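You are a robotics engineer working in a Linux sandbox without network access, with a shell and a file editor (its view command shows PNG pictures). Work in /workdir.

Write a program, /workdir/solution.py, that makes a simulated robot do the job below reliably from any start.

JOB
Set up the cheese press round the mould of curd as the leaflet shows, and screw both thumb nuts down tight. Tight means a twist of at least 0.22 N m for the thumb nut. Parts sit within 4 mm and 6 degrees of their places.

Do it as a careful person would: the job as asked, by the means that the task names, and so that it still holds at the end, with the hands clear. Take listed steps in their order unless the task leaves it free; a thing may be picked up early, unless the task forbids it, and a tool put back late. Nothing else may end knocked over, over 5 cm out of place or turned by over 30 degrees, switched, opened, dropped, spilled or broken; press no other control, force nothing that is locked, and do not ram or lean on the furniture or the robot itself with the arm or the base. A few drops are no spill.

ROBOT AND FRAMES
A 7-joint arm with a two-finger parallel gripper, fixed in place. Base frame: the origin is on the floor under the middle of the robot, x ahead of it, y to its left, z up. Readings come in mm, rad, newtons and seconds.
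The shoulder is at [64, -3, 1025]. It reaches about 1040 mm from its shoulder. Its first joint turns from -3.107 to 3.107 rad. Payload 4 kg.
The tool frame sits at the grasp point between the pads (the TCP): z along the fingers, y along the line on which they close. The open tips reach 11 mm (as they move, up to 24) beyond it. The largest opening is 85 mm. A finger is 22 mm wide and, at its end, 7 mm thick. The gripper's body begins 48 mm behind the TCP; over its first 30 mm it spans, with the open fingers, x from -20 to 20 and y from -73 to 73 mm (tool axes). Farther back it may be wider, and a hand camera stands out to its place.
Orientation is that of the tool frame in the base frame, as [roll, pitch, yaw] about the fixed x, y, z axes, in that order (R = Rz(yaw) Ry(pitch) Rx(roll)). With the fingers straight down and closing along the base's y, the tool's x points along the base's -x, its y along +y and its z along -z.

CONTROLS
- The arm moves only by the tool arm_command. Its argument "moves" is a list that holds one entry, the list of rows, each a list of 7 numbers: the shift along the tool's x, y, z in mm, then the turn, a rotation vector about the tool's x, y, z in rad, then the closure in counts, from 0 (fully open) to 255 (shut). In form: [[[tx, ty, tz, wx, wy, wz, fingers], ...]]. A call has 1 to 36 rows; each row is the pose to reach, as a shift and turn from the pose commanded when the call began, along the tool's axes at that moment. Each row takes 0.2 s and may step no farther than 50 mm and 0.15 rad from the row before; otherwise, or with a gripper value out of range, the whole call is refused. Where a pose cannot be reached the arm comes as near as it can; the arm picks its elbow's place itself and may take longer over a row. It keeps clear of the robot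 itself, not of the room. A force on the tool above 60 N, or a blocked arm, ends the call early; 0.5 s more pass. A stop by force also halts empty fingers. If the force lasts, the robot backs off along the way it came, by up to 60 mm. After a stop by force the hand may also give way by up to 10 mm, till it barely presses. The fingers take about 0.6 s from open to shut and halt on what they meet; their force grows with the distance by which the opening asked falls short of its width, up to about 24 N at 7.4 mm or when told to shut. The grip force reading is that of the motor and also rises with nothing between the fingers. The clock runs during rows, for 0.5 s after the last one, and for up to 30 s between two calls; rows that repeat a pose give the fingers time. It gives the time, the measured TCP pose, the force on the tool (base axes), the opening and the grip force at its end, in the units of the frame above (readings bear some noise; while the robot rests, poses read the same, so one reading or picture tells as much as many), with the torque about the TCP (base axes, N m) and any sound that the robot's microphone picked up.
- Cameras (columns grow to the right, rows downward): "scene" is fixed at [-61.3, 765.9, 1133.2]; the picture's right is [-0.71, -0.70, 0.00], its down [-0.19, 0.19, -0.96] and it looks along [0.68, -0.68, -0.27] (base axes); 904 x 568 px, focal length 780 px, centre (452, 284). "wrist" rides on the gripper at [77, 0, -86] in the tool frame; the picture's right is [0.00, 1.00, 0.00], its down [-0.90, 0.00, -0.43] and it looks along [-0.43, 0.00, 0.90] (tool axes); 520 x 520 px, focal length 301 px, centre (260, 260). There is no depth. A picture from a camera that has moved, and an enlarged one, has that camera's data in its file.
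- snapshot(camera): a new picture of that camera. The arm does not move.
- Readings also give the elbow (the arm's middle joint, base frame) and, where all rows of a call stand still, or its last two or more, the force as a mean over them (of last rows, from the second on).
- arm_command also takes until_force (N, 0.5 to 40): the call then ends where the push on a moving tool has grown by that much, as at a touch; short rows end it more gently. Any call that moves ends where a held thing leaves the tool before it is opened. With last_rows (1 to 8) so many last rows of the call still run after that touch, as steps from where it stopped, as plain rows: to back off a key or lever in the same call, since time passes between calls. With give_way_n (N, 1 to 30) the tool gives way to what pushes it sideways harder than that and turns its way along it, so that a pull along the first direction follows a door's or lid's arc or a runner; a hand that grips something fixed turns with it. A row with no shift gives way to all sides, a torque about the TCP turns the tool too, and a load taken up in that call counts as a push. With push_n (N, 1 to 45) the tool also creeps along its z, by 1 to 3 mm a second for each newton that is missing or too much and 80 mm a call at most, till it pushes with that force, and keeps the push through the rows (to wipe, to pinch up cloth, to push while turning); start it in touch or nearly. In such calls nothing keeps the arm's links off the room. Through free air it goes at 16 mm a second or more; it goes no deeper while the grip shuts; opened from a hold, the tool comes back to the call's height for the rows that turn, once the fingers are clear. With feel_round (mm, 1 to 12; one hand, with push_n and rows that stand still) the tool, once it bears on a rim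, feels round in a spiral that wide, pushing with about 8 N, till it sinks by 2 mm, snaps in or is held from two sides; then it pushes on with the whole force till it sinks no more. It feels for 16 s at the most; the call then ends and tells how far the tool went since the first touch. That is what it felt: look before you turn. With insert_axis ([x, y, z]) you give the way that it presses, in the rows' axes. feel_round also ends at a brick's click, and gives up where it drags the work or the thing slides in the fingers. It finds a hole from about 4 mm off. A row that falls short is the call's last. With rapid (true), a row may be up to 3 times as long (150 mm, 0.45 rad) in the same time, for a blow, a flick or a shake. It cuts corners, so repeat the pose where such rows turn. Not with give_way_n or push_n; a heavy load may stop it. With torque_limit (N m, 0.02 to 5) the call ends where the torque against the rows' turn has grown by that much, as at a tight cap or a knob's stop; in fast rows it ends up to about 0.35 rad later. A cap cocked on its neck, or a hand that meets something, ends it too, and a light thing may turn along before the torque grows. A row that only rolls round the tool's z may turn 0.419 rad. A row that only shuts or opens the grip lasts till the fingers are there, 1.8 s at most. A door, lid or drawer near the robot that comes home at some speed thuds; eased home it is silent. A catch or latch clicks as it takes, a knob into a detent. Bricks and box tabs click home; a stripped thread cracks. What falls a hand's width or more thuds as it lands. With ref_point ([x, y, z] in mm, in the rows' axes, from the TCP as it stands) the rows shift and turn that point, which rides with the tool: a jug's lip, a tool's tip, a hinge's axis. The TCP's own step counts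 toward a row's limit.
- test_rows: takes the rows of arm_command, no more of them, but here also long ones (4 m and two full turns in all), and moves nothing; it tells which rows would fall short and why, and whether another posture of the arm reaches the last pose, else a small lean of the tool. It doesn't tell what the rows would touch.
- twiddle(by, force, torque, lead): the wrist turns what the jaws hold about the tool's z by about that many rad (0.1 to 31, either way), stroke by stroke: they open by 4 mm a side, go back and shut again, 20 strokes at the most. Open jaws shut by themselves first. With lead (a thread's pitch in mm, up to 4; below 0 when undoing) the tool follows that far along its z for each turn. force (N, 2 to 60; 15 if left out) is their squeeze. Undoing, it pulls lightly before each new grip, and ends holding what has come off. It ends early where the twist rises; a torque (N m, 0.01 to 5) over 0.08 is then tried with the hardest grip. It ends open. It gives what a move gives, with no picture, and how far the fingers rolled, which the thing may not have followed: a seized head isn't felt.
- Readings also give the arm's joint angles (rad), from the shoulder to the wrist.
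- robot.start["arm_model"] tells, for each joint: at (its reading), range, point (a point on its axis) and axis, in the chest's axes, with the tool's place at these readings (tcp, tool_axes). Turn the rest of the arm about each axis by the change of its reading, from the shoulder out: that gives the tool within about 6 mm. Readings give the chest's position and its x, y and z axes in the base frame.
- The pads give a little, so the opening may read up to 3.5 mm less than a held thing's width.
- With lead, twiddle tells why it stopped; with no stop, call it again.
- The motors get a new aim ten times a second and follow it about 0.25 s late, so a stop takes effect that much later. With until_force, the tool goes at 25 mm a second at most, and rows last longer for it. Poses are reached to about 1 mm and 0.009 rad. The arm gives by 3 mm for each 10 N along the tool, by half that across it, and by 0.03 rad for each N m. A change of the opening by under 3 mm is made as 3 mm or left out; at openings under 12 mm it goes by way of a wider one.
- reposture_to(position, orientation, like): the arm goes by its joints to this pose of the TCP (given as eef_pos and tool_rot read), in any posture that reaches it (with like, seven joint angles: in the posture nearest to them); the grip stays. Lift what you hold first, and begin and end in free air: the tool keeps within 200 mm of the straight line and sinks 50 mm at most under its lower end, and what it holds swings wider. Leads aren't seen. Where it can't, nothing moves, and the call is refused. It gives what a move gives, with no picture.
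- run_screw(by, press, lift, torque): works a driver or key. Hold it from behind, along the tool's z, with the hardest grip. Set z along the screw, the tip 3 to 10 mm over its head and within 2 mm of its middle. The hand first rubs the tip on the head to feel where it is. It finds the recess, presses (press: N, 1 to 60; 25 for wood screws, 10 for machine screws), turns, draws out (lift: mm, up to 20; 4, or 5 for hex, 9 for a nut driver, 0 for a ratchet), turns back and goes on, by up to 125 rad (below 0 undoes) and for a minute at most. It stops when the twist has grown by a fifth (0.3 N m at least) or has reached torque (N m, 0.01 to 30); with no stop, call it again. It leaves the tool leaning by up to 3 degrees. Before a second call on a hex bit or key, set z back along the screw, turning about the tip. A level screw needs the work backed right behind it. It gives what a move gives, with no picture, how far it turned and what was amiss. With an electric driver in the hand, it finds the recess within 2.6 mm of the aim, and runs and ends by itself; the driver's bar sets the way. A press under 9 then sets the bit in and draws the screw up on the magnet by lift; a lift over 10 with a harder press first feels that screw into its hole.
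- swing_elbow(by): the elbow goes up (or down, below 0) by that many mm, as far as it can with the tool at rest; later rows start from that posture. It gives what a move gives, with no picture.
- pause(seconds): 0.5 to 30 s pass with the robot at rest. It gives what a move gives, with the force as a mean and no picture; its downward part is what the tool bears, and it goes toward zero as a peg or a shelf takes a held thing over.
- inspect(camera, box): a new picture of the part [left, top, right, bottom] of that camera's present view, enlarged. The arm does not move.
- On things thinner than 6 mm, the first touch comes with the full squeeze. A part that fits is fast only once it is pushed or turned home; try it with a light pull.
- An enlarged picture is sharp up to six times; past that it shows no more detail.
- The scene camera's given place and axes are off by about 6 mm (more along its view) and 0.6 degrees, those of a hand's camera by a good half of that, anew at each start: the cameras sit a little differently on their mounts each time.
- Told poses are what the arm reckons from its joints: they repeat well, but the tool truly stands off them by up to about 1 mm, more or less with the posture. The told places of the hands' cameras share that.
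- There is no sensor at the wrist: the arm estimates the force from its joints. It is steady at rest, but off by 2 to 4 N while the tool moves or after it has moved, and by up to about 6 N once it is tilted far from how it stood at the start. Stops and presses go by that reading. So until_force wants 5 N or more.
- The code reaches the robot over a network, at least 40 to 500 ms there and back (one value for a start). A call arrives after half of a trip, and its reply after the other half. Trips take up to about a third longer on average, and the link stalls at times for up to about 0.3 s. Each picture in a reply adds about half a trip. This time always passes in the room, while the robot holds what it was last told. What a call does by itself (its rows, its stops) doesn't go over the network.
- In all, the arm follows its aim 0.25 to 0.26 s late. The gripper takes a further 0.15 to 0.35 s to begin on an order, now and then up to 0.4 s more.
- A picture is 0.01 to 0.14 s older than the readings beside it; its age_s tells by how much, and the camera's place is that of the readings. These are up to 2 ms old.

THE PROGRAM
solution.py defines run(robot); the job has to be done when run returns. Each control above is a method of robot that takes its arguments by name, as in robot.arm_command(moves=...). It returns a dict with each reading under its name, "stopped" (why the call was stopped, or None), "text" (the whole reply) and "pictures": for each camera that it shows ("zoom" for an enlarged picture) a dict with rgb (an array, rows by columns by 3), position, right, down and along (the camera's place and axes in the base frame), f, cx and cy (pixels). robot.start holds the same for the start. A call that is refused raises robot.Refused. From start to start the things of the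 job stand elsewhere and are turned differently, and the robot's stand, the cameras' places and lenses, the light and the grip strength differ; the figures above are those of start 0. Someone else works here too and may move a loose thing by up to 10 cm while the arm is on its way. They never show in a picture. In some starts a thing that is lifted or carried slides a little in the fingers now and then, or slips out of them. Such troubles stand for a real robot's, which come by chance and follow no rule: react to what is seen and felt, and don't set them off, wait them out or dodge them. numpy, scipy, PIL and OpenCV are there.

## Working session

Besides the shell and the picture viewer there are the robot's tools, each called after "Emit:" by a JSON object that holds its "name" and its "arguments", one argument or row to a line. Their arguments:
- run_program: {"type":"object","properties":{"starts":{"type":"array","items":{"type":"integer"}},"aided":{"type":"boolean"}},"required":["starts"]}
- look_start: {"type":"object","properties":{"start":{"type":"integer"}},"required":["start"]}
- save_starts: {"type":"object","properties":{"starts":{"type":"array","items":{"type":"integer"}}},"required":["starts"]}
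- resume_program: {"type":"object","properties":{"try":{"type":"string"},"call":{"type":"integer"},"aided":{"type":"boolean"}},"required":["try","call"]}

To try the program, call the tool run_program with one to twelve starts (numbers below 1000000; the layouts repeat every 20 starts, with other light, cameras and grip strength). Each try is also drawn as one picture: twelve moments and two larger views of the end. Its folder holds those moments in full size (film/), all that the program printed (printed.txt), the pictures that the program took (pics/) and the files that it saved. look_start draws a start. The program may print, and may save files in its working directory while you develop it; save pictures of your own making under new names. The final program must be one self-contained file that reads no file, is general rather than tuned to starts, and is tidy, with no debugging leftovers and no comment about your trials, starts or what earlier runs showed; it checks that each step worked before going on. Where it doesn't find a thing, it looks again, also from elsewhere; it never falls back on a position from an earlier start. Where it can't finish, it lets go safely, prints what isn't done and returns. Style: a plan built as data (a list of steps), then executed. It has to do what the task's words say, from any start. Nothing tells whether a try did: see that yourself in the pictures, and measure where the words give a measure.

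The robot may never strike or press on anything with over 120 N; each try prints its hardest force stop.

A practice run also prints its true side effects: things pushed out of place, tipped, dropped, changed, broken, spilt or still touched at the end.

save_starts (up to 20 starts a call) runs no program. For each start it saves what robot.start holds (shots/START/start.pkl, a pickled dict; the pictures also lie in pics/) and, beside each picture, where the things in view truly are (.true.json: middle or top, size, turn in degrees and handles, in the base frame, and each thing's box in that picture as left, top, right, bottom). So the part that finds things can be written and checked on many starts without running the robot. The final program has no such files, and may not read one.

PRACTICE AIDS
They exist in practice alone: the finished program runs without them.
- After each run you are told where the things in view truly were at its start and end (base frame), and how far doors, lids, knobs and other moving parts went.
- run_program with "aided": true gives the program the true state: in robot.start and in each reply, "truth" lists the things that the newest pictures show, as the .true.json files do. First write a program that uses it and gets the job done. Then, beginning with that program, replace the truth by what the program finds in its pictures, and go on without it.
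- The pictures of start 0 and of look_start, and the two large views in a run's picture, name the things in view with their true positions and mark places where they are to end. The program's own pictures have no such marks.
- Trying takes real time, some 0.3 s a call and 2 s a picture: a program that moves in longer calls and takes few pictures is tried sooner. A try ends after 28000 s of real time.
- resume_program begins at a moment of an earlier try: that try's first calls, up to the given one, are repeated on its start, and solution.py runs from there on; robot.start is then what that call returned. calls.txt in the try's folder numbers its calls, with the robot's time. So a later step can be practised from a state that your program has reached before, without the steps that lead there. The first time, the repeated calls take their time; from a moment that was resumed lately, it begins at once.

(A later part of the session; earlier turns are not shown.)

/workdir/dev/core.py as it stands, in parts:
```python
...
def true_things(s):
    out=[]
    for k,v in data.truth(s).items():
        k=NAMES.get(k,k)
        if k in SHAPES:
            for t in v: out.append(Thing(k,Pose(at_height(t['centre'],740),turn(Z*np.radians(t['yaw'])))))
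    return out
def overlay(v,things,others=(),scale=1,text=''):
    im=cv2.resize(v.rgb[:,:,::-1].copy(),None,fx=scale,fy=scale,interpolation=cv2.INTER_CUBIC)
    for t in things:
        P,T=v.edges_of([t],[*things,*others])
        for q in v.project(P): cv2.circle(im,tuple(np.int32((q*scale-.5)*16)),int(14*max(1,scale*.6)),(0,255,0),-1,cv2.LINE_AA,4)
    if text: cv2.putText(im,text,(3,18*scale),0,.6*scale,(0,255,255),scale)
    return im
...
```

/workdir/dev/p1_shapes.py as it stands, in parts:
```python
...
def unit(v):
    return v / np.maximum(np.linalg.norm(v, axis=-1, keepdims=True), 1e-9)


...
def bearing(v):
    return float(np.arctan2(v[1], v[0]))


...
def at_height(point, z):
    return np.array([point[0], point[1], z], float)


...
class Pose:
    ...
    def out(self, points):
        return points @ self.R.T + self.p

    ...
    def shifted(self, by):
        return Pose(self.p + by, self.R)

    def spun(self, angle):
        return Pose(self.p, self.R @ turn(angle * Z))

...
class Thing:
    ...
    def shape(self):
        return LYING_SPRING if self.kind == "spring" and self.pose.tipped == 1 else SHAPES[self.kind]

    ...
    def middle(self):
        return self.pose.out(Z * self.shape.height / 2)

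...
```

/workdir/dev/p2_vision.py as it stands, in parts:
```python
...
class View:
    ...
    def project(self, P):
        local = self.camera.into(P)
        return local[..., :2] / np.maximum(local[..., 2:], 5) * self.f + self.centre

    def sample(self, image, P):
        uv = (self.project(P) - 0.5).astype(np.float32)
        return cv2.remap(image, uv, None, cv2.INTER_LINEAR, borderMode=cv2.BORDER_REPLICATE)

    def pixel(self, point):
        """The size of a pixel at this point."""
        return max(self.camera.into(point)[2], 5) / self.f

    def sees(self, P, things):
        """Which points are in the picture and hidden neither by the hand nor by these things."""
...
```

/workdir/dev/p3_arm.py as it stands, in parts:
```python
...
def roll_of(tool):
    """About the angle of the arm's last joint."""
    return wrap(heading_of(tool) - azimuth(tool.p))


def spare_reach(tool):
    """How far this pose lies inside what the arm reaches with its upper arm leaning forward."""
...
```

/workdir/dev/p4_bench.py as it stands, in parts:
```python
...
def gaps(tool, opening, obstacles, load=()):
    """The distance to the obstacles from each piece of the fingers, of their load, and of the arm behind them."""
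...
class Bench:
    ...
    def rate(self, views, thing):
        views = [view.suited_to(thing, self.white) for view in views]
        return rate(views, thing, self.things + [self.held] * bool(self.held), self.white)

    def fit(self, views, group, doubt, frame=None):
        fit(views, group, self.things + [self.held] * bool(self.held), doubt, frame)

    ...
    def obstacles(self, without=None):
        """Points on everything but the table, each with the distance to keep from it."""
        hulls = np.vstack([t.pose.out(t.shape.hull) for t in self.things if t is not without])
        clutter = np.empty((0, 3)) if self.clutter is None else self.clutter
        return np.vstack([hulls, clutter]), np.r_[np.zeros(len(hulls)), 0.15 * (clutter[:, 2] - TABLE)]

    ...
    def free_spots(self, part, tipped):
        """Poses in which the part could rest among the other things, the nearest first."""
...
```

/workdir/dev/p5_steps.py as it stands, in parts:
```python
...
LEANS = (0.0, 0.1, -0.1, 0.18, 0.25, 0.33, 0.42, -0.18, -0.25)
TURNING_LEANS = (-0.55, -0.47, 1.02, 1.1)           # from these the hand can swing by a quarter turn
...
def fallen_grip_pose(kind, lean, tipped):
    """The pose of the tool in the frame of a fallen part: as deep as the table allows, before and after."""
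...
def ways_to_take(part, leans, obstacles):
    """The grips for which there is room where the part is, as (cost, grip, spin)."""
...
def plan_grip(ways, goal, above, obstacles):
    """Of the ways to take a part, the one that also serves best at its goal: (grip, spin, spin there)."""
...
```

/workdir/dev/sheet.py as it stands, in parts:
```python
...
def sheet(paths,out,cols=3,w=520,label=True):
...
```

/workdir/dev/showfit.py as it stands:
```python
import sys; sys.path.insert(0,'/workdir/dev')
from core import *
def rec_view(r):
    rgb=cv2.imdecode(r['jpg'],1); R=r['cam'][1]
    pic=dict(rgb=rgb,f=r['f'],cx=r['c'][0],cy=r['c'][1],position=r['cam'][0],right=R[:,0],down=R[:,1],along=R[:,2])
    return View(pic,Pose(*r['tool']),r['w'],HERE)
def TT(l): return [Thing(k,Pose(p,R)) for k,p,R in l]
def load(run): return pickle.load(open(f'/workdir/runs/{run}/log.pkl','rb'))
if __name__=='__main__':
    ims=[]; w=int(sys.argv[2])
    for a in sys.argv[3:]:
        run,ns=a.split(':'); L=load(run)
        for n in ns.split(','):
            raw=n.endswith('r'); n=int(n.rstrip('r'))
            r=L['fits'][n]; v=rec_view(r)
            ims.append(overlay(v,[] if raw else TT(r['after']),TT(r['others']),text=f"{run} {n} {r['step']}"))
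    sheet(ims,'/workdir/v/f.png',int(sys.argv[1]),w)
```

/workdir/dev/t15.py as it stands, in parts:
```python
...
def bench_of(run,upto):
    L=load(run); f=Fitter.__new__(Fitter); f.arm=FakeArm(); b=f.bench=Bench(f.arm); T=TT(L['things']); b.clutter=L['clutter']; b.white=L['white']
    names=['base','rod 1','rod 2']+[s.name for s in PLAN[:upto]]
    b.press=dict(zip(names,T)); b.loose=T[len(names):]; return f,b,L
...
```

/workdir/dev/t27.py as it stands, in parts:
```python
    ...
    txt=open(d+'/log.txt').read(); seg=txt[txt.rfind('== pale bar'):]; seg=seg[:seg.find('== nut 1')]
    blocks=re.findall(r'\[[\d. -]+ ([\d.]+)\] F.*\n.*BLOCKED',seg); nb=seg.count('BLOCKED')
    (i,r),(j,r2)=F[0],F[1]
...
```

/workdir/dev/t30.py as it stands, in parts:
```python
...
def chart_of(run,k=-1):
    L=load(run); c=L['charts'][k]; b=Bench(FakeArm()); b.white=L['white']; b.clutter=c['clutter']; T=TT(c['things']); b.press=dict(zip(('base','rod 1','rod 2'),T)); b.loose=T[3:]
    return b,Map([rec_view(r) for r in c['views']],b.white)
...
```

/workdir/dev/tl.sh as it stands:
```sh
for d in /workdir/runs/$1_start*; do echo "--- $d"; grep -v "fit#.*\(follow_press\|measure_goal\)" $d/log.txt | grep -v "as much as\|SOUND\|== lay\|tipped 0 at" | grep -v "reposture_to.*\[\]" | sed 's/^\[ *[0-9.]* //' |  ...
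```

```bash
cd /workdir/dev && for s in 48 51; do awk '/== post/{p=1} p{print}' ../runs/025_start$s/log.txt | sed -E 's/ +/ /g; s/^\[ *[0-9.]* //' | grep -v "exam\|reposture" | cut -c1-140 | head -13; echo; done; awk '/== nut 1/{p=1} p{print}' ../runs/025_start41/log.txt | sed -E 's/ +/ /g; s/^\[ *[0-9.]* //' | grep -v "exam\|reposture" | cut -c1-140 | head -32
```

```text
c164] == post
c164] grip lean 0.0 roll 0.1 tipped 0 at [589.6 -44.5]
c168] fit#36 confirm post moved [-0.4 0.2 0.0] deg [0.0 0.0 0.0] 0.69/0.65/0.53 
c171] fit#37 confirm post moved [0.2 0.4 0.0] deg [0.0 0.0 0.0] 0.77/0.48/0.53 
c178] fit#38 measure_hold post moved [ 1.0 -0.2 4.9] deg [-0.1 -4.2 0.0] 0.59/0.42/0.47 
c178] fit#39 measure_goal base moved [-0.7 -0.3 0.0] deg [0.0 0.0 0.0] 0.83/0.42/0.07 0.50/0.49/0.20 
c178] fit#40 measure_goal dark bar moved [1.2 0.1 0.0] deg [0.0 0.0 0.0] 0.79/0.50/0.42 
c180] stop stopped in row 16: the force on the tool changed by as much as was ask [628.6, 235.0, 970.8] F [0.0, 0.7, 1.6] w 17.5
c180] BLOCKED
c184] fit#41 measure_hold post moved [ 0.0 -0.4 1.1] deg [-0.0 0.3 0.0] 0.62/0.47/0.48 
c184] fit#42 measure_goal base moved [0.6 0.2 0.0] deg [0.0 0.0 0.0] 0.82/0.42/0.06 0.53/0.41/0.14 
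c184] fit#43 measure_goal dark bar moved [ 1.2 -0.1 0.0] deg [0.0 0.0 0.0] 0.77/0.50/0.40 
c186] stop stopped in row 14: the force on the tool changed by as much as was ask [629.1, 234.9, 970.9] F [-0.4, 1.0, 1.7] w 17.5

c164] == post
c164] grip lean 0.0 roll 0.1 tipped 0 at [ 576.8 -167.5]
c168] fit#36 confirm post moved [-0.2 0.2 0.0] deg [0.0 0.0 0.0] 0.73/0.65/0.53 
c171] fit#37 confirm post moved [-0.1 0.2 0.0] deg [0.0 0.0 0.0] 0.77/0.61/0.51 
c178] fit#38 measure_hold post moved [0.6 0.1 5.1] deg [ 0.3 -4.4 0.0] 0.55/0.45/0.48 
c178] fit#39 measure_goal base moved [ 0.5 -0.3 0.0] deg [0.0 0.0 0.0] 0.57/0.39/0.05 0.23/0.50/0.21 
c178] fit#40 measure_goal dark bar moved [0.2 0.4 0.0] deg [0.0 0.0 0.0] 0.80/0.55/0.41 
c180] stop stopped in row 13: the force on the tool changed by as much as was ask [636.8, 145.7, 970.4] F [1.3, 1.1, 2.0] w 17.7
c180] BLOCKED
c183] fit#41 measure_hold post moved [-0.3 0.1 4.8] deg [ 0.1 -1.7 0.0] 0.63/0.52/0.49 
c183] fit#42 measure_goal base moved [ 0.1 -0.2 0.0] deg [0.0 0.0 0.0] 0.61/0.36/0.06 0.23/0.49/0.16 
c183] fit#43 measure_goal dark bar moved [0.2 0.4 0.0] deg [0.0 0.0 0.0] 0.78/0.55/0.41 
c185] stop stopped in row 16: the force on the tool changed by as much as was ask [636.0, 145.8, 970.5] F [0.5, 3.7, 3.8] w 17.7

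c302] == nut 1
c302] grip lean 0.0 roll -0.1 tipped 0 at [582.1 63.5]
c306] fit#80 confirm nut moved [0.3 0.1 0.0] deg [0.0 0.0 0.0] 0.82/0.37/0.58 
c309] fit#81 confirm nut moved [ 0.5 -0.5 0.0] deg [0.0 0.0 0.0] 0.76/0.51/0.55 
c315] fit#82 measure_hold nut moved [-0.4 -0.6 0.4] deg [-0.1 0.1 0.0] 0.72/0.50/0.52 
c315] fit#83 measure_goal base moved [ 0.3 -0.4 0.0] deg [0.0 0.0 0.0] 0.00/0.00/0.00 0.55/0.42/0.06 
c315] fit#84 measure_goal rod moved [0.1 0.0 0.0] deg [0.0 0.0 0.0] 0.55/0.40/0.06 
c317] stop stopped in row 13: the force on the tool changed by as much as was ask [632.2, 185.5, 985.1] F [-4.4, 0.5, 0.3] w 34.7
c317] IN dz -0.6 aim -0.5 xy [-0.2 -0.6] F [-4.4, 0.5, 0.3] w 34.7
c322] fit#85 follow_press base moved [-0.3 0.4 0.0] deg [ 0.0 0.0 -0.0] 0.80/0.30/0.14 0.61/0.46/0.16 
c322] fit#86 put nut moved [-0.3 -0.1 -0.1] deg [0.7 1.9 0.0] 0.71/0.70/0.57 
c322] == nut 2
c322] grip lean 0.18 roll -1.2 tipped 0 at [501.8 -43.5]
c326] fit#87 confirm nut moved [ 0.5 -0.5 0.0] deg [0.0 0.0 0.0] 0.81/0.53/0.58 
c329] fit#88 confirm nut moved [ 0.3 -0.1 0.0] deg [0.0 0.0 0.0] 0.72/0.60/0.56 
c335] fit#89 measure_hold nut moved [ 0.1 -0.6 1.2] deg [-0.1 -1.1 0.0] 0.67/0.68/0.55 
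c335] fit#90 measure_goal base moved [ 0.1 -0.5 0.0] deg [0.0 0.0 0.0] 0.85/0.10/0.04 0.00/0.00/0.00 
c335] fit#91 measure_goal rod moved [0.1 0.2 0.0] deg [0.0 0.0 0.0] 0.49/0.37/0.06 
c337] IN dz 1.7 aim -4.0 xy [0.7 0.3] F [-4.0, 0.5, 6.0] w 36.0
c343] fit#92 follow_press base moved [-0.0 -0.0 -0.0] deg [0.0 0.0 0.0] 0.78/0.31/0.14 0.52/0.47/0.16 
c343] fit#93 put nut moved [2.5 1.9 2.2] deg [-3.6 7.3 0.0] 0.64/0.70/0.53 
c343] == tightening of the nuts
c344] fit#94 follow_press base moved [-0.0 0.1 -0.0] deg [ 0.0 0.0 -0.0] 0.78/0.32/0.14 0.53/0.47/0.16 
c344] fit#95 nut_heights nut moved [ 0.0 0.0 -0.2] deg [0.0 0.0 0.0] 0.76/0.64/0.57 
c344] fit#96 nut_heights nut moved [0.0 0.0 3.6] deg [0.0 0.0 0.0] 0.30/0.65/0.55 
c344] heights {'nut 1': 953.8, 'nut 2': 957.6}
c348] fit#97 turn_nut nut moved [4.2 3.5 0.0] deg [0.0 0.0 0.0] 0.64/0.60/0.57 
c351] twiddle {'by': 15.0, 'lead': 1.25, 'torque': 0.35} 2.618 2 the grip shut on nothing [669.1, 356.1, 985.7] [-3.0, 1.1, -0.7] 0.52
c351] SOUND heard: thud, thud, thud
c355] fit#98 follow_press base moved [-0.2 0.5 0.0] deg [ 0.0 0.0 -0.2] 0.77/0.32/0.14 0.62/0.49/0.16 
c355] fit#99 nut_heights nut moved [ 0.0 0.0 -0.0] deg [0.0 0.0 0.0] 0.74/0.68/0.57 
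c355] fit#100 nut_heights nut moved [0.0 0.0 1.4] deg [0.0 0.0 0.0] 0.00/0.05/0.55 
```

```bash
cd /workdir/dev && python3 showfit.py 3 440 025_start48:38,38r 025_start51:38 025_start41:89,91,93
```

```text
(no output)
```

View /workdir/v/f.png

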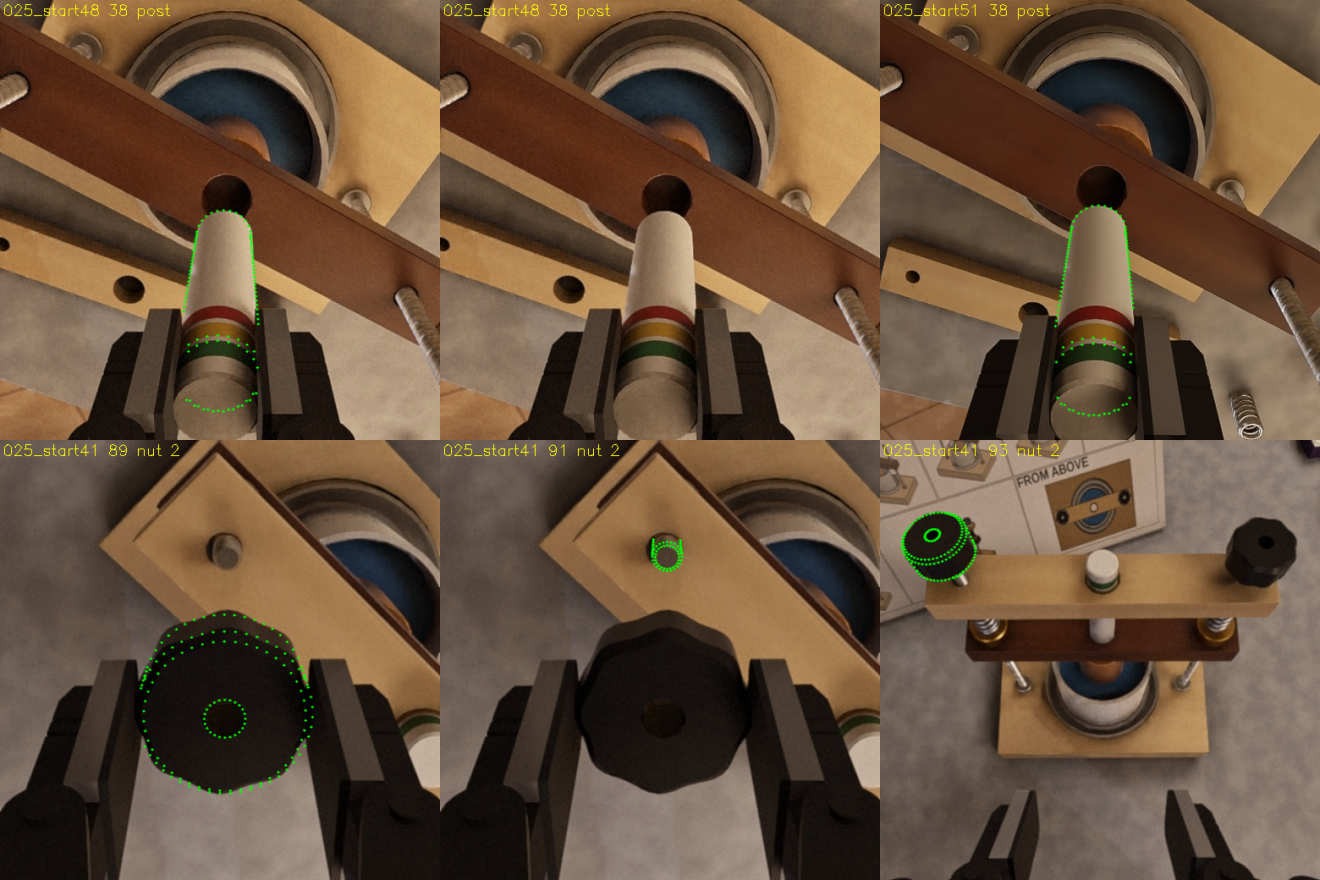

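```bash
cd /workdir/runs && echo post holds; for d in 022_start* 025_start*; do grep -h "measure_hold post" $d/log.txt | head -1 | sed -E 's/.*moved //; s/ +/ /g' | cut -c1-42; done | paste - - - ; echo nuts; for d in 015_start* 022_start* 025_start*; do awk '/== nut/{p=1} /== tight/{p=0} p' $d/log.txt | grep "IN dz\|put nut\|BLOCK" | sed -E 's/.*IN dz/dz/; s/ xy.* F/ F/; s/.*put nut moved//; s/.*BLOCKED/B/; s/ w .*//; s/ [0-9.]+\/[0-9.\/]+.*//; s/ +/ /g' | tr '\n' ' '; echo; done | grep dz | cut -c1-190; awk '$1>=333 && $1<=339' 025_start41/joints.txt | cut -c1-150
```

```text
post holds
[ 0.6 -0.2 -1.3] deg [ 0.5 -0.0 0.0] 0.61/	[ 0.7 -0.1 -1.0] deg [-0.4 0.1 -0.1] 0.63/	[-0.6 1.4 0.3] deg [ 0.4 0.1 -0.0] 0.66/0.
[-0.1 0.2 -0.9] deg [ 0.3 0.3 -0.0] 0.61/0	[1.2 0.3 0.4] deg [-0.1 -0.1 0.0] 0.62/0.3	[-0.1 0.9 -0.5] deg [0.4 0.2 0.0] 0.63/0.3
[-0.6 -0.0 1.8] deg [0.0 0.4 0.1] 0.61/0.3	[-0.3 0.9 -0.6] deg [0.0 0.0 0.0] 0.68/0.3	[ 0.8 -0.5 -1.2] deg [-0.0 -0.1 0.0] 0.61/
[ 1.0 -0.8 -1.6] deg [-0.4 -0.3 -0.0] 0.61	[ 0.1 0.4 -1.3] deg [-0.3 -0.1 -0.0] 0.58/	[ 0.9 0.1 -1.0] deg [-0.4 0.2 0.0] 0.50/0.
[ 0.7 -0.9 -0.8] deg [-0.1 0.2 -0.0] 0.66/	[ 0.2 0.7 -1.1] deg [ 0.2 -0.0 0.0] 0.67/0	[ 0.1 -0.3 -0.6] deg [0.8 0.2 0.0] 0.63/0.
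[ 1.1 -0.7 -1.4] deg [0.2 0.0 0.0] 0.67/0.	[ 1.0 -0.2 4.9] deg [-0.1 -4.2 0.0] 0.59/0	[ 0.5 -0.6 -0.7] deg [0.3 0.0 0.1] 0.61/0.
[ 0.9 -0.7 -0.6] deg [-0.2 -0.0 0.0] 0.63/	[0.6 0.1 5.1] deg [ 0.3 -4.4 0.0] 0.55/0.4	
nuts
dz 2.0 aim 2.0 F [0.0, 0.1, 2.2]  [ 0.1 -0.0 0.9] deg [-0.6 1.4 -0.0] dz 0.8 aim 0.9 F [-0.2, 0.0, 2.3]  [ 0.3 -0.6 1.7] deg [-0.1 0.7 -0.0] 
dz 0.7 aim 0.7 F [2.0, 0.9, 3.4]  [-0.3 0.2 -0.0] deg [0.1 0.7 0.0] dz 1.6 aim 1.6 F [0.2, -0.7, 3.6]  [-0.7 1.2 0.4] deg [1.0 0.8 0.0] 
dz 2.8 aim 2.8 F [-0.1, 2.4, 0.5]  [ 0.1 -0.1 0.7] deg [ 0.4 0.2 -0.0] B dz 1.8 aim 1.8 F [1.8, 1.5, 0.3]  [-0.1 -0.7 1.4] deg [-0.2 0.3 0.0] 
dz 1.5 aim 1.4 F [0.0, 2.4, 2.9]  [-0.5 0.1 0.4] deg [-0.2 0.7 0.0] dz 1.9 aim 1.8 F [1.5, 3.6, 1.1]  [-0.3 0.5 -0.1] deg [0.1 0.9 0.0] 
dz 2.0 aim 2.0 F [0.2, -2.8, 1.6]  [ 0.6 -0.1 0.8] deg [-1.5 1.2 0.0] dz 1.5 aim 1.4 F [0.1, -1.2, 0.5]  [-0.1 -0.1 0.8] deg [-0.7 0.4 -0.0] 
dz 0.9 aim 0.9 F [1.1, 0.1, 1.0]  [0.9 0.9 1.5] deg [-0.2 0.1 -0.0] dz -0.9 aim -0.9 F [-1.6, -0.3, 0.7]  [-0.0 0.3 0.1] deg [ 0.2 0.3 -0.0] 
dz 1.8 aim 1.8 F [1.8, 1.3, 1.4]  [-0.2 0.1 -0.2] deg [-0.4 0.4 0.0] dz 1.4 aim -4.0 F [-0.7, -0.1, 8.3]  [-0.2 -0.5 0.2] deg [-0.5 0.2 -0.0] 
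dz -0.2 aim -3.5 F [0.6, 0.1, 5.7]  [-0.3 -0.4 -0.4] deg [ 0.2 1.3 -0.0] dz 0.8 aim 0.7 F [-0.2, -0.4, 0.4]  [ 0.2 -0.5 -0.6] deg [-0.9 0.9 0.0] 
dz 0.6 aim 0.7 F [1.2, 0.9, 0.7]  [0.6 0.7 0.0] deg [ 0.7 0.7 -0.0] dz 0.5 aim -3.1 F [-0.1, 0.5, 5.4]  [ 0.3 -0.4 0.5] deg [-0.9 0.2 0.0] 
dz 0.9 aim 0.9 F [0.1, -0.3, 2.1]  [1.3 1.1 2.5] deg [ 0.4 -0.2 0.0] dz 0.5 aim 0.5 F [-0.8, -0.5, 2.3]  [ 1.5 -0.4 1.9] deg [-1.1 0.7 -0.0] 
dz 0.5 aim 0.5 F [0.5, -1.7, 0.3]  [-0.7 -0.3 -0.3] deg [1.3 0.0 0.0] dz 0.5 aim -2.9 F [-0.9, -2.2, 5.1]  [ 0.1 -0.6 -0.0] deg [-1.7 -0.1 0.0] 
dz 0.6 aim 0.7 F [-1.7, 0.1, 0.6]  [ 0.2 -0.1 -0.8] deg [-0.1 1.2 -0.0] dz -0.3 aim -3.1 F [-3.5, 1.1, 4.6]  [ 0.8 0.0 -0.7] deg [0.4 0.5 0.0] 
dz 0.1 aim -4.0 F [0.5, -1.0, 7.0]  [-0.4 0.3 0.2] deg [-0.0 0.6 -0.0] dz -3.7 aim -3.9 F [1.1, -0.4, 1.5]  [ -0.9 -1.2 -10.2] deg [ 0.9 0.2 -0.0] 
dz 1.3 aim -4.0 F [-2.9, 0.3, 6.5]  [-0.0 -0.1 -0.1] deg [ 0.2 0.9 -0.0] B dz 1.4 aim 1.4 F [-0.7, 1.7, 2.3]  [-0.5 0.3 0.3] deg [-0.4 0.4 -0.0] 
dz -0.6 aim -0.5 F [-4.4, 0.5, 0.3]  [-0.3 -0.1 -0.1] deg [0.7 1.9 0.0] dz 1.7 aim -4.0 F [-4.0, 0.5, 6.0]  [2.5 1.9 2.2] deg [-3.6 7.3 0.0] 
dz -0.1 aim -0.1 F [0.7, -2.6, 0.0]  [ 0.1 -0.4 -0.6] deg [ 1.2 0.9 -0.0] dz 0.8 aim -4.0 F [-1.8, -0.9, 6.5]  [ 0.5 -0.3 -0.6] deg [-0.9 0.8 0.0] 
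dz 0.0 aim -4.0 F [-2.5, 0.6, 6.4]  [-0.2 0.4 -0.8] deg [-0.0 -0.1 0.0] dz 1.2 aim 1.2 F [-0.4, 1.2, 1.3]  [-0.5 0.8 -0.3] deg [-0.1 0.6 0.0] 
dz 0.8 aim -3.4 F [-0.8, 0.4, 5.9]  [ 0.0 -0.6 -0.6] deg [-1.0 1.5 0.0] dz 2.1 aim 2.0 F [0.1, -0.1, 0.5]  [-0.1 -0.1 -0.4] deg [0.5 1.5 0.0] 
dz 1.1 aim -4.0 F [-0.3, -1.6, 8.8]  [-0.7 -0.7 0.5] deg [-0.4 1.4 -0.0] B B B B dz 1.6 aim 1.6 F [-0.3, 1.1, 1.0]  [-0.4 -0.7 0.1] deg [0.2 0.3 0.0] 
333 arm_command nut 2 [501.4, -40.6, 1026.5] [0.328, 0.314, 0.412, 1.581, 0.049, 1.211, -1.262] [-2.7, 1.8, -3.2] 36.0
334 arm_command nut 2 [646.0, 340.7, 1025.6] [0.48, 0.831, -0.12, 0.677, 0.082, 1.459, 0.033] [-3.3, 0.6, -0.7] 36.0
336 arm_command nut 2 [662.0, 351.3, 1000.3] [0.483, 0.873, -0.119, 0.677, 0.084, 1.393, 0.03] [-4.3, 0.9, -0.2] 36.0
337 arm_command nut 2 [662.9, 350.9, 989.7] [0.48, 0.869, -0.119, 0.721, 0.084, 1.349, 0.03] [-4.0, 0.5, 6.0] 36.0
338 arm_command nut 2 [663.0, 350.9, 989.7] [0.482, 0.874, -0.119, 0.71, 0.084, 1.358, 0.03] [-2.0, 1.6, 1.2] 36.0
339 arm_command nut 2 [662.6, 350.6, 988.9] [0.48, 0.873, -0.119, 0.714, 0.084, 1.356, 0.03] [-2.4, 0.1, -1.5] 48.8
```

```bash
cd /workdir/dev && cat > t41.py <<'EOF'
from t30 import *
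ims=[]
for run,n in(('025_start41',89),('025_start41',82),('025_start49',None)):
    L=load(run)
    if n is None: n=[i for i,r in enumerate(L['fits']) if r['step']=='nut 2' and r['who']=='measure_hold'][0]
    r=L['fits'][n]; v=rec_view(r); t=TT(r['after'])[0]
    v.rgb=np.uint8(255*(v.rgb/255.)**.45)
    im=overlay(v,[t],(),3); c=np.int32(v.project(t.middle)*3); h=int(26/v.pixel(t.middle)*3)
    ims.append(cv2.resize(im[max(c[1]-h,0):c[1]+h,c[0]-h:c[0]+h],(440,440),interpolation=cv2.INTER_AREA))
    print(run,[ (q['group'][0][0][:4],round(float(((q['after'][0][1]-q['group'][0][1])@q['tool'][1])[1]),1)) for q in L['fits'] if q['who']=='measure_hold'])
sheet(ims,'/workdir/v/f.png',3,440)
EOF
python3 t41.py; awk '/== nut 2/{p=1} /== tight/{p=0} p' ../runs/025_start49/log.txt | sed -E 's/ +/ /g; s/^\[ *[0-9.]* //' | grep -v "measure_goal base\|follow" | cut -c1-130
```

```text
025_start41 [('pan', -0.9), ('moul', 0.9), ('foll', -0.7), ('bloc', -0.9), ('dark', -0.2), ('dark', 0.3), ('post', -0.5), ('seat', -0.4), ('seat', -1.2), ('spri', -0.4), ('spri', -0.2), ('pale', -0.2), ('pale', -0.3), ('nut', -0.5), ('nut', -0.6)]
025_start41 [('pan', -0.9), ('moul', 0.9), ('foll', -0.7), ('bloc', -0.9), ('dark', -0.2), ('dark', 0.3), ('post', -0.5), ('seat', -0.4), ('seat', -1.2), ('spri', -0.4), ('spri', -0.2), ('pale', -0.2), ('pale', -0.3), ('nut', -0.5), ('nut', -0.6)]
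025_start49 [('pan', 0.7), ('moul', 1.1), ('foll', -0.2), ('bloc', 0.1), ('dark', -1.0), ('dark', 0.2), ('post', -0.8), ('seat', 0.6), ('seat', -0.2), ('spri', -0.2), ('spri', -0.3), ('spri', -0.2), ('spri', -0.1), ('pale', -0.8), ('pale', 0.3), ('nut', -0.2), ('nut', -0.6), ('nut', 1.0), ('nut', -0.7), ('nut', 0.1), ('nut', -0.8)]
c370] == nut 2
c370] grip lean 0.42 roll 0.4 tipped 0 at [ 835.5 -129.7]
c375] fit#95 confirm nut moved [ 0.0 -1.4 0.0] deg [0.0 0.0 0.0] 0.79/0.66/0.57 
c378] fit#96 confirm nut moved [-0.1 -0.3 0.0] deg [0.0 0.0 0.0] 0.66/0.80/0.56 
c384] fit#97 measure_hold nut moved [ 1.4 -0.6 -1.7] deg [-0.0 -1.6 0.0] 0.76/0.62/0.53 
c384] fit#99 measure_goal rod moved [-0.2 -0.3 0.0] deg [0.0 0.0 0.0] 0.48/0.28/0.05 
c386] stop stopped in row 11: the force on the tool changed by as much as was ask [646.7, 196.6, 989.3] F [1.0, -0.4, 0.5] w 34.7
c386] BLOCKED
c390] fit#100 measure_hold nut moved [-0.7 1.0 0.7] deg [ 0.0 -0.0 -0.0] 0.75/0.63/0.54 
c390] fit#102 measure_goal rod moved [-0.3 -0.1 0.0] deg [0.0 0.0 0.0] 0.49/0.25/0.04 
c392] stop stopped in row 11: the force on the tool changed by as much as was ask [647.4, 198.0, 989.8] F [1.2, -0.5, 5.1] w 34.7
c392] BLOCKED
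c396] fit#103 measure_hold nut moved [-0.1 -0.7 -0.3] deg [0.0 0.2 0.0] 0.74/0.61/0.53 
c396] fit#105 measure_goal rod moved [-0.6 0.0 0.0] deg [0.0 0.0 0.0] 0.42/0.17/0.04 
c398] stop stopped in row 12: the force on the tool changed by as much as was ask [647.9, 198.5, 989.9] F [1.9, 0.6, 2.8] w 34.7
c398] BLOCKED
c402] fit#106 measure_hold nut moved [ 0.4 0.1 -0.2] deg [-0.0 -0.4 0.0] 0.76/0.60/0.53 
c402] fit#108 measure_goal rod moved [-0.2 0.4 0.0] deg [0.0 0.0 0.0] 0.50/0.17/0.05 
c404] stop stopped in row 11: the force on the tool changed by as much as was ask [646.8, 197.0, 989.6] F [-0.5, 0.1, 2.1] w 34.7
c404] BLOCKED
c408] fit#109 measure_hold nut moved [ 0.7 -0.8 -0.2] deg [ 0.1 0.1 -0.0] 0.74/0.62/0.53 
c408] fit#111 measure_goal rod moved [-0.4 0.3 0.0] deg [0.0 0.0 0.0] 0.48/0.16/0.04 
c410] stop stopped in row 13: the force on the tool changed by as much as was ask [645.8, 196.8, 986.7] F [-0.3, 1.1, 1.0] w 34.7
c410] IN dz 1.6 aim 1.6 xy [-0.9 0.3] F [-0.3, 1.1, 1.0] w 34.7
c415] fit#113 put nut moved [-0.4 -0.7 0.1] deg [0.2 0.3 0.0] 0.74/0.70/0.55 
```

View /workdir/v/f.png

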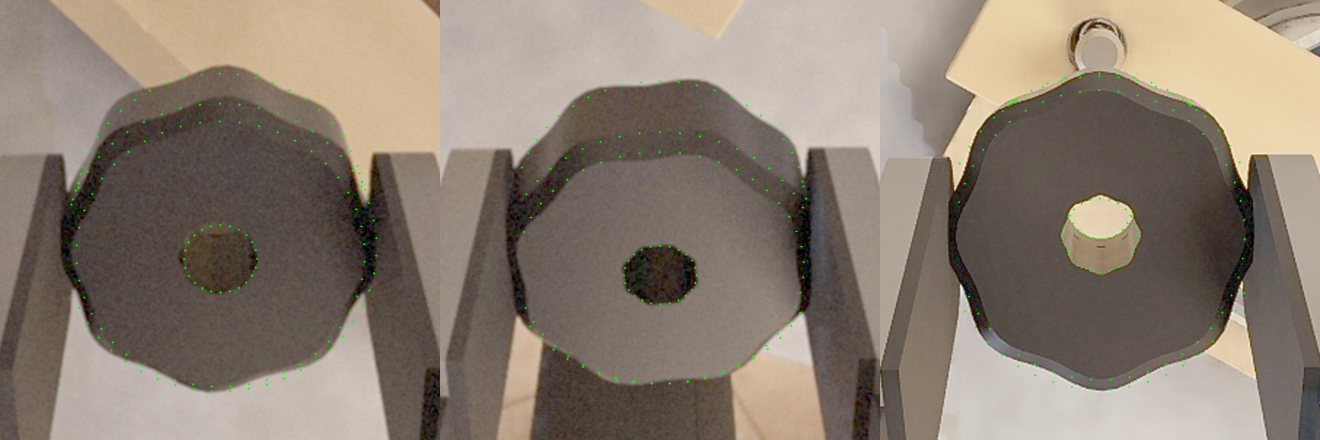

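```bash
cd /workdir/dev && awk '/== dark bar/{p=1} p{print}' ../runs/025_start40/log.txt | sed -E 's/ +/ /g; s/^\[ *[0-9.]* //' | cut -c1-150 | head -9;  awk '/== spring 2/{p=1} p{print}' ../runs/025_start44/log.txt | sed -E 's/ +/ /g; s/^\[ *[0-9.]* //' | grep -v reposture | cut -c1-150 | head -14; cat > t42.py <<'EOF'
from t30 import *
ims=[]
for run,p in(('025_start40',(439,156,757.)),('025_start44',(703,71,749.))):
    b,ch=chart_of(run); p=np.array(p)
    V=sorted((v for v in ch.views if v.sees(p[None],[])[0]),key=lambda v:np.linalg.norm(v.project(p)-260))
    ims+=[v.rgb[:,:,::-1].copy() for v in V[:2]]
sheet(ims,'/workdir/v/f.png',4,330)
EOF
python3 t42.py
```

```text
c139] == dark bar
c139] grip lean 0.1 roll 1.1 tipped 0 at [438.6 156.6]
c143] fit#28 confirm dark bar moved [-0.2 -0.1 0.0] deg [0.0 0.0 0.0] 0.88/0.54/0.36 
c146] fit#29 confirm dark bar moved [0.0 0.2 0.0] deg [0.0 0.0 0.0] 0.81/0.49/0.26 
c151] stop stopped in row 11: the held thing left the tool; the commanded pose is [437.0, 154.8, 1018.3] F [-0.9, -0.6, -0.5] w 23.8
c151] SOUND heard: thud
c151] TROUBLE insert the part slipped out of the fingers
c173] reposture_to [-0.284, 0.581, 0.276, 1.025, -0.379, 1.176, 0.564] []
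c174] survey 8 clutter 1188 missing ['dark bar']
c253] == spring 2
c253] grip lean 0.18 roll -0.1 tipped 0 at [744.9 -97.8]
c257] fit#64 confirm spring moved [-0.3 -0.4 0.0] deg [0.0 0.0 0.0] 0.58/0.78/0.49 
c260] fit#65 confirm spring moved [0.1 0.0 0.0] deg [0.0 0.0 0.0] 0.70/0.81/0.44 
c265] stop stopped in row 8: the held thing left the tool; the commanded pose is [704.8, 77.6, 1033.2] F [-0.3, -0.2, 1.5] w 0.0
c265] SOUND heard: thud
c265] TROUBLE insert the part slipped out of the fingers
c294] exam#0 spring tipped 1 level [700.7 72.2 749.2] 0.58/0.85/1.09 
c294] survey 4 clutter 1318 missing []
c294] == spring 2
c294] TROUBLE put the spring could not be stood up
c323] survey 4 clutter 1318 missing []
c323] == spring 2
c323] TROUBLE put the spring could not be stood up
```

View /workdir/v/f.png

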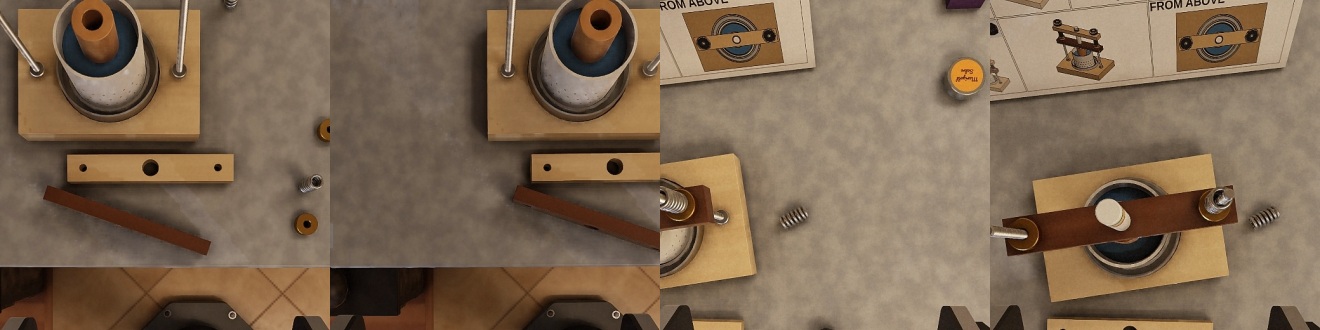

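```bash
cd /workdir/dev && cat > t43.py <<'EOF'
from t15 import *
f,b,L=bench_of('025_start44',9); print([(t.kind,t.pose.tipped,np.round(t.middle[:2]).tolist()) for t in b.loose])
b.ground=np.vstack([t.pose.out(t.shape.hull)[:,:2] for t in true_things(4)])
part=[t for t in b.loose if t.kind=='spring'][0]; ob=b.obstacles(without=part); print(np.degrees(bearing(part.pose.R[:,2])))
for lean in TURNING_LEANS+LEANS:
    g=fallen_grip_pose('spring',lean,1)
    for a in(0,np.pi):
        tool=part.pose.spun(a)@g
        print(lean,round(a),'spare',round(spare_reach(tool)),round(spare_reach(tool.shifted(85*Z))),'roll',round(roll_of(tool),1),'zdown',round(tool.R[2,2],2),'gap',gaps(tool,32,ob).round().astype(int)) if tool.R[2,2]<0 else 0
W=ways_to_take(part,TURNING_LEANS,ob); print(len(W),len(ways_to_take(part,LEANS,ob)))
t0=time.time(); S=list(b.free_spots(part,0)); print(len(S),time.time()-t0,sum(bool(plan_grip(W,s,45,ob)) for s in S))
EOF
python3 t43.py
```

```text
[('pale bar', 0, [553.0, 243.0]), ('nut', 0, [501.0, -53.0]), ('nut', 0, [542.0, 31.0]), ('spring', 1, [700.0, 73.0])]
120.46366451659568
-0.55 0 spare 120 125 roll 2.0 zdown -0.85 gap [ 28  27  12  -2  40  40  33  28   4 -21 -12  -2  -2  40]
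-0.47 0 spare 117 119 roll 2.0 zdown -0.89 gap [ 30  29  15   4  40  40  36  32  10 -20 -12  -5   8  40]
1.02 3 spare 132 140 roll -1.2 zdown -0.52 gap [ 36  38  18   3  22  19  -1 -18   0 -16 -18  -7  -2  18]
1.1 3 spare 127 138 roll -1.2 zdown -0.45 gap [ 36  38  18  -2  22  19  -3 -19  -3 -22 -18  -5  -2   7]
0.0 3 spare 83 70 roll -1.2 zdown -1.0 gap [40 40 40 40 40 39 26 31 37 -2 13 40 40 40]
0.1 3 spare 95 83 roll -1.2 zdown -1.0 gap [ 40  40  40  40  37  36  23  22  30 -12  -2  40  40  40]
-0.1 0 spare 95 82 roll 2.0 zdown -1.0 gap [ 37  36  24  20  40  40  40  40  28  -3   0 -10  -2  40]
0.18 3 spare 105 92 roll -1.2 zdown -0.98 gap [ 40  40  40  38  34  34  20  16  27 -18 -11  40  40  40]
0.25 3 spare 112 100 roll -1.2 zdown -0.97 gap [ 40  40  40  35  32  31  17  15  24 -21 -11  40  40  40]
0.33 3 spare 118 108 roll -1.2 zdown -0.95 gap [ 40  40  37  34  29  29  14  13  17 -20 -12  40  40  40]
0.42 3 spare 116 117 roll -1.2 zdown -0.91 gap [ 40  40  33  30  26  26  12   4   9 -20 -12  24  38  40]
-0.18 0 spare 104 92 roll 2.0 zdown -0.98 gap [ 35  34  21  14  40  40  40  37  24 -11 -11  -7   1  40]
-0.25 0 spare 112 100 roll 2.0 zdown -0.97 gap [ 33  32  18  13  40  40  40  34  23 -14 -11   1   4  40]
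0 0
158 0.17481732368469238 0
```

```bash
cd /workdir/dev && cat > t44.py <<'EOF'
from t30 import *
for run in('025_start48','025_start51','025_start43'):
    L=load(run); r=[r for r in L['fits'] if r['step']=='post' and r['who']=='confirm'][-1]; v=rec_view(r); t=TT(r['after'])[0]
    d=unit(at_height(v.camera.p-t.pose.p,0)); z=np.arange(40,88,.1); P=t.pose.p+9*d+z[:,None]*Z
    c=v.sample(v.log,P[None])[0]; g=np.linalg.norm(ndimage.gaussian_filter1d(c,2,axis=0,order=1),axis=1)
    k=np.nonzero((g==ndimage.maximum_filter1d(g,9))&(g>.01))[0]; print(run,[(round(z[i],1),round(float(g[i]),2)) for i in k])
EOF
python3 t44.py; cat > t45.py <<'EOF'
from t30 import *
import glob,os,collections
T=collections.defaultdict(list); A=collections.defaultdict(list)
for d in sorted(glob.glob('/workdir/runs/025_start*')+glob.glob('/workdir/runs/022_start2*')):
    run=os.path.basename(d); L=load(run); prev=None
    for r in L['fits']:
        if r['who']!='put': continue
        v=rec_view(r); t=TT(r['after'])[0]; g=TT(r['group'])[0]; O=TT(r['others']); q=rate([v],t,O,L['white'])
        T[t.kind].append([q.edges,q.colour,np.hypot(*(t.middle-g.middle)[:2]),(t.middle-g.middle)[2],np.degrees(np.arccos(min(t.pose.R[2,2],1)))])
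        if prev is not None and prev['step']!=r['step']:
            v=rec_view(prev); fit([v],[g],O,[2,2,8,.06,.06,0]); q=rate([v],g,O,L['white']); A[t.kind].append([q.edges,q.colour])
        prev=r
for k in T:
    a=np.array(T[k]); b=np.array(A[k] or [[0,0]])
    print(f'{k:9}',len(a),'edges',np.sort(a[:,0])[:3],'col',np.sort(a[:,1])[:2],'xy',np.sort(a[:,2])[-3:].round(1),'dz',a[:,3].min().round(1),a[:,3].max().round(1),'tilt',np.sort(a[:,4])[-3:].round(1),'| absent',b[np.argsort(b[:,0])[-2:]].ravel())
EOF
python3 t45.py
```

```text
025_start48 [(np.float64(59.8), 0.25), (np.float64(61.6), 0.01), (np.float64(62.4), 0.02), (np.float64(64.9), 0.28), (np.float64(66.8), 0.12), (np.float64(68.8), 0.03), (np.float64(69.6), 0.01), (np.float64(72.1), 0.11), (np.float64(73.8), 0.25), (np.float64(75.0), 0.03), (np.float64(77.8), 0.01), (np.float64(79.1), 0.24), (np.float64(86.1), 0.01), (np.float64(86.9), 0.01)]
025_start51 [(np.float64(59.8), 0.29), (np.float64(61.2), 0.01), (np.float64(65.0), 0.3), (np.float64(66.8), 0.13), (np.float64(69.4), 0.01), (np.float64(70.1), 0.01), (np.float64(72.1), 0.14), (np.float64(73.8), 0.29), (np.float64(79.2), 0.29), (np.float64(84.3), 0.02), (np.float64(86.1), 0.08)]
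025_start43 [(np.float64(60.0), 0.21), (np.float64(64.8), 0.22), (np.float64(66.9), 0.11), (np.float64(72.0), 0.12), (np.float64(73.9), 0.21), (np.float64(79.0), 0.22), (np.float64(84.2), 0.01), (np.float64(86.0), 0.03)]
pan       17 edges [0.8  0.81 0.81] col [0.63 0.66] xy [1.7 2.1 2.8] dz -3.5 2.4 tilt [2.1 2.3 3. ] | absent [0 0]
mould     17 edges [0.77 0.77 0.78] col [0.4  0.47] xy [1.3 1.3 1.3] dz 0.3 3.5 tilt [1.1 1.2 1.2] | absent [0.65 0.1  0.65 0.11]
follower  17 edges [0.74 0.76 0.77] col [0.56 0.6 ] xy [1.3 1.3 1.4] dz 0.6 4.7 tilt [0.9 1.  1. ] | absent [0.65 0.   0.67 0.01]
block     16 edges [0.86 0.86 0.86] col [0.24 0.26] xy [1.4 1.4 1.7] dz 1.0 3.7 tilt [0.7 0.7 0.9] | absent [0.35 0.   0.36 0.  ]
dark bar  15 edges [0.69 0.72 0.72] col [0.61 0.63] xy [1.7 1.8 4.6] dz -4.7 1.3 tilt [1.3 1.5 1.9] | absent [0.14 0.06 0.16 0.05]
post      16 edges [0.12 0.13 0.16] col [0.2 0.3] xy [1.7 1.8 1.9] dz -9.6 8.8 tilt [3.8 4.3 4.4] | absent [0.23 0.   0.25 0.  ]
seat      23 edges [0.57 0.57 0.58] col [0.45 0.45] xy [1.4 1.5 2.7] dz -5.0 4.7 tilt [2.2 2.3 2.6] | absent [0.23 0.21 0.34 0.2 ]
spring    19 edges [0.45 0.45 0.51] col [0.6  0.61] xy [1.4 1.5 1.6] dz -0.8 5.0 tilt [2.  2.  2.3] | absent [0.33 0.44 0.41 0.02]
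pale bar  9 edges [0.66 0.67 0.68] col [0.42 0.43] xy [1.  1.1 1.2] dz -1.3 -0.0 tilt [0.7 1.1 1.5] | absent [0.24 0.01 0.27 0.09]
nut       18 edges [0.6  0.64 0.67] col [0.64 0.65] xy [1.  1.3 3.2] dz -0.8 2.2 tilt [1.8 2.  8.1] | absent [0.22 0.03 0.25 0.17]
```

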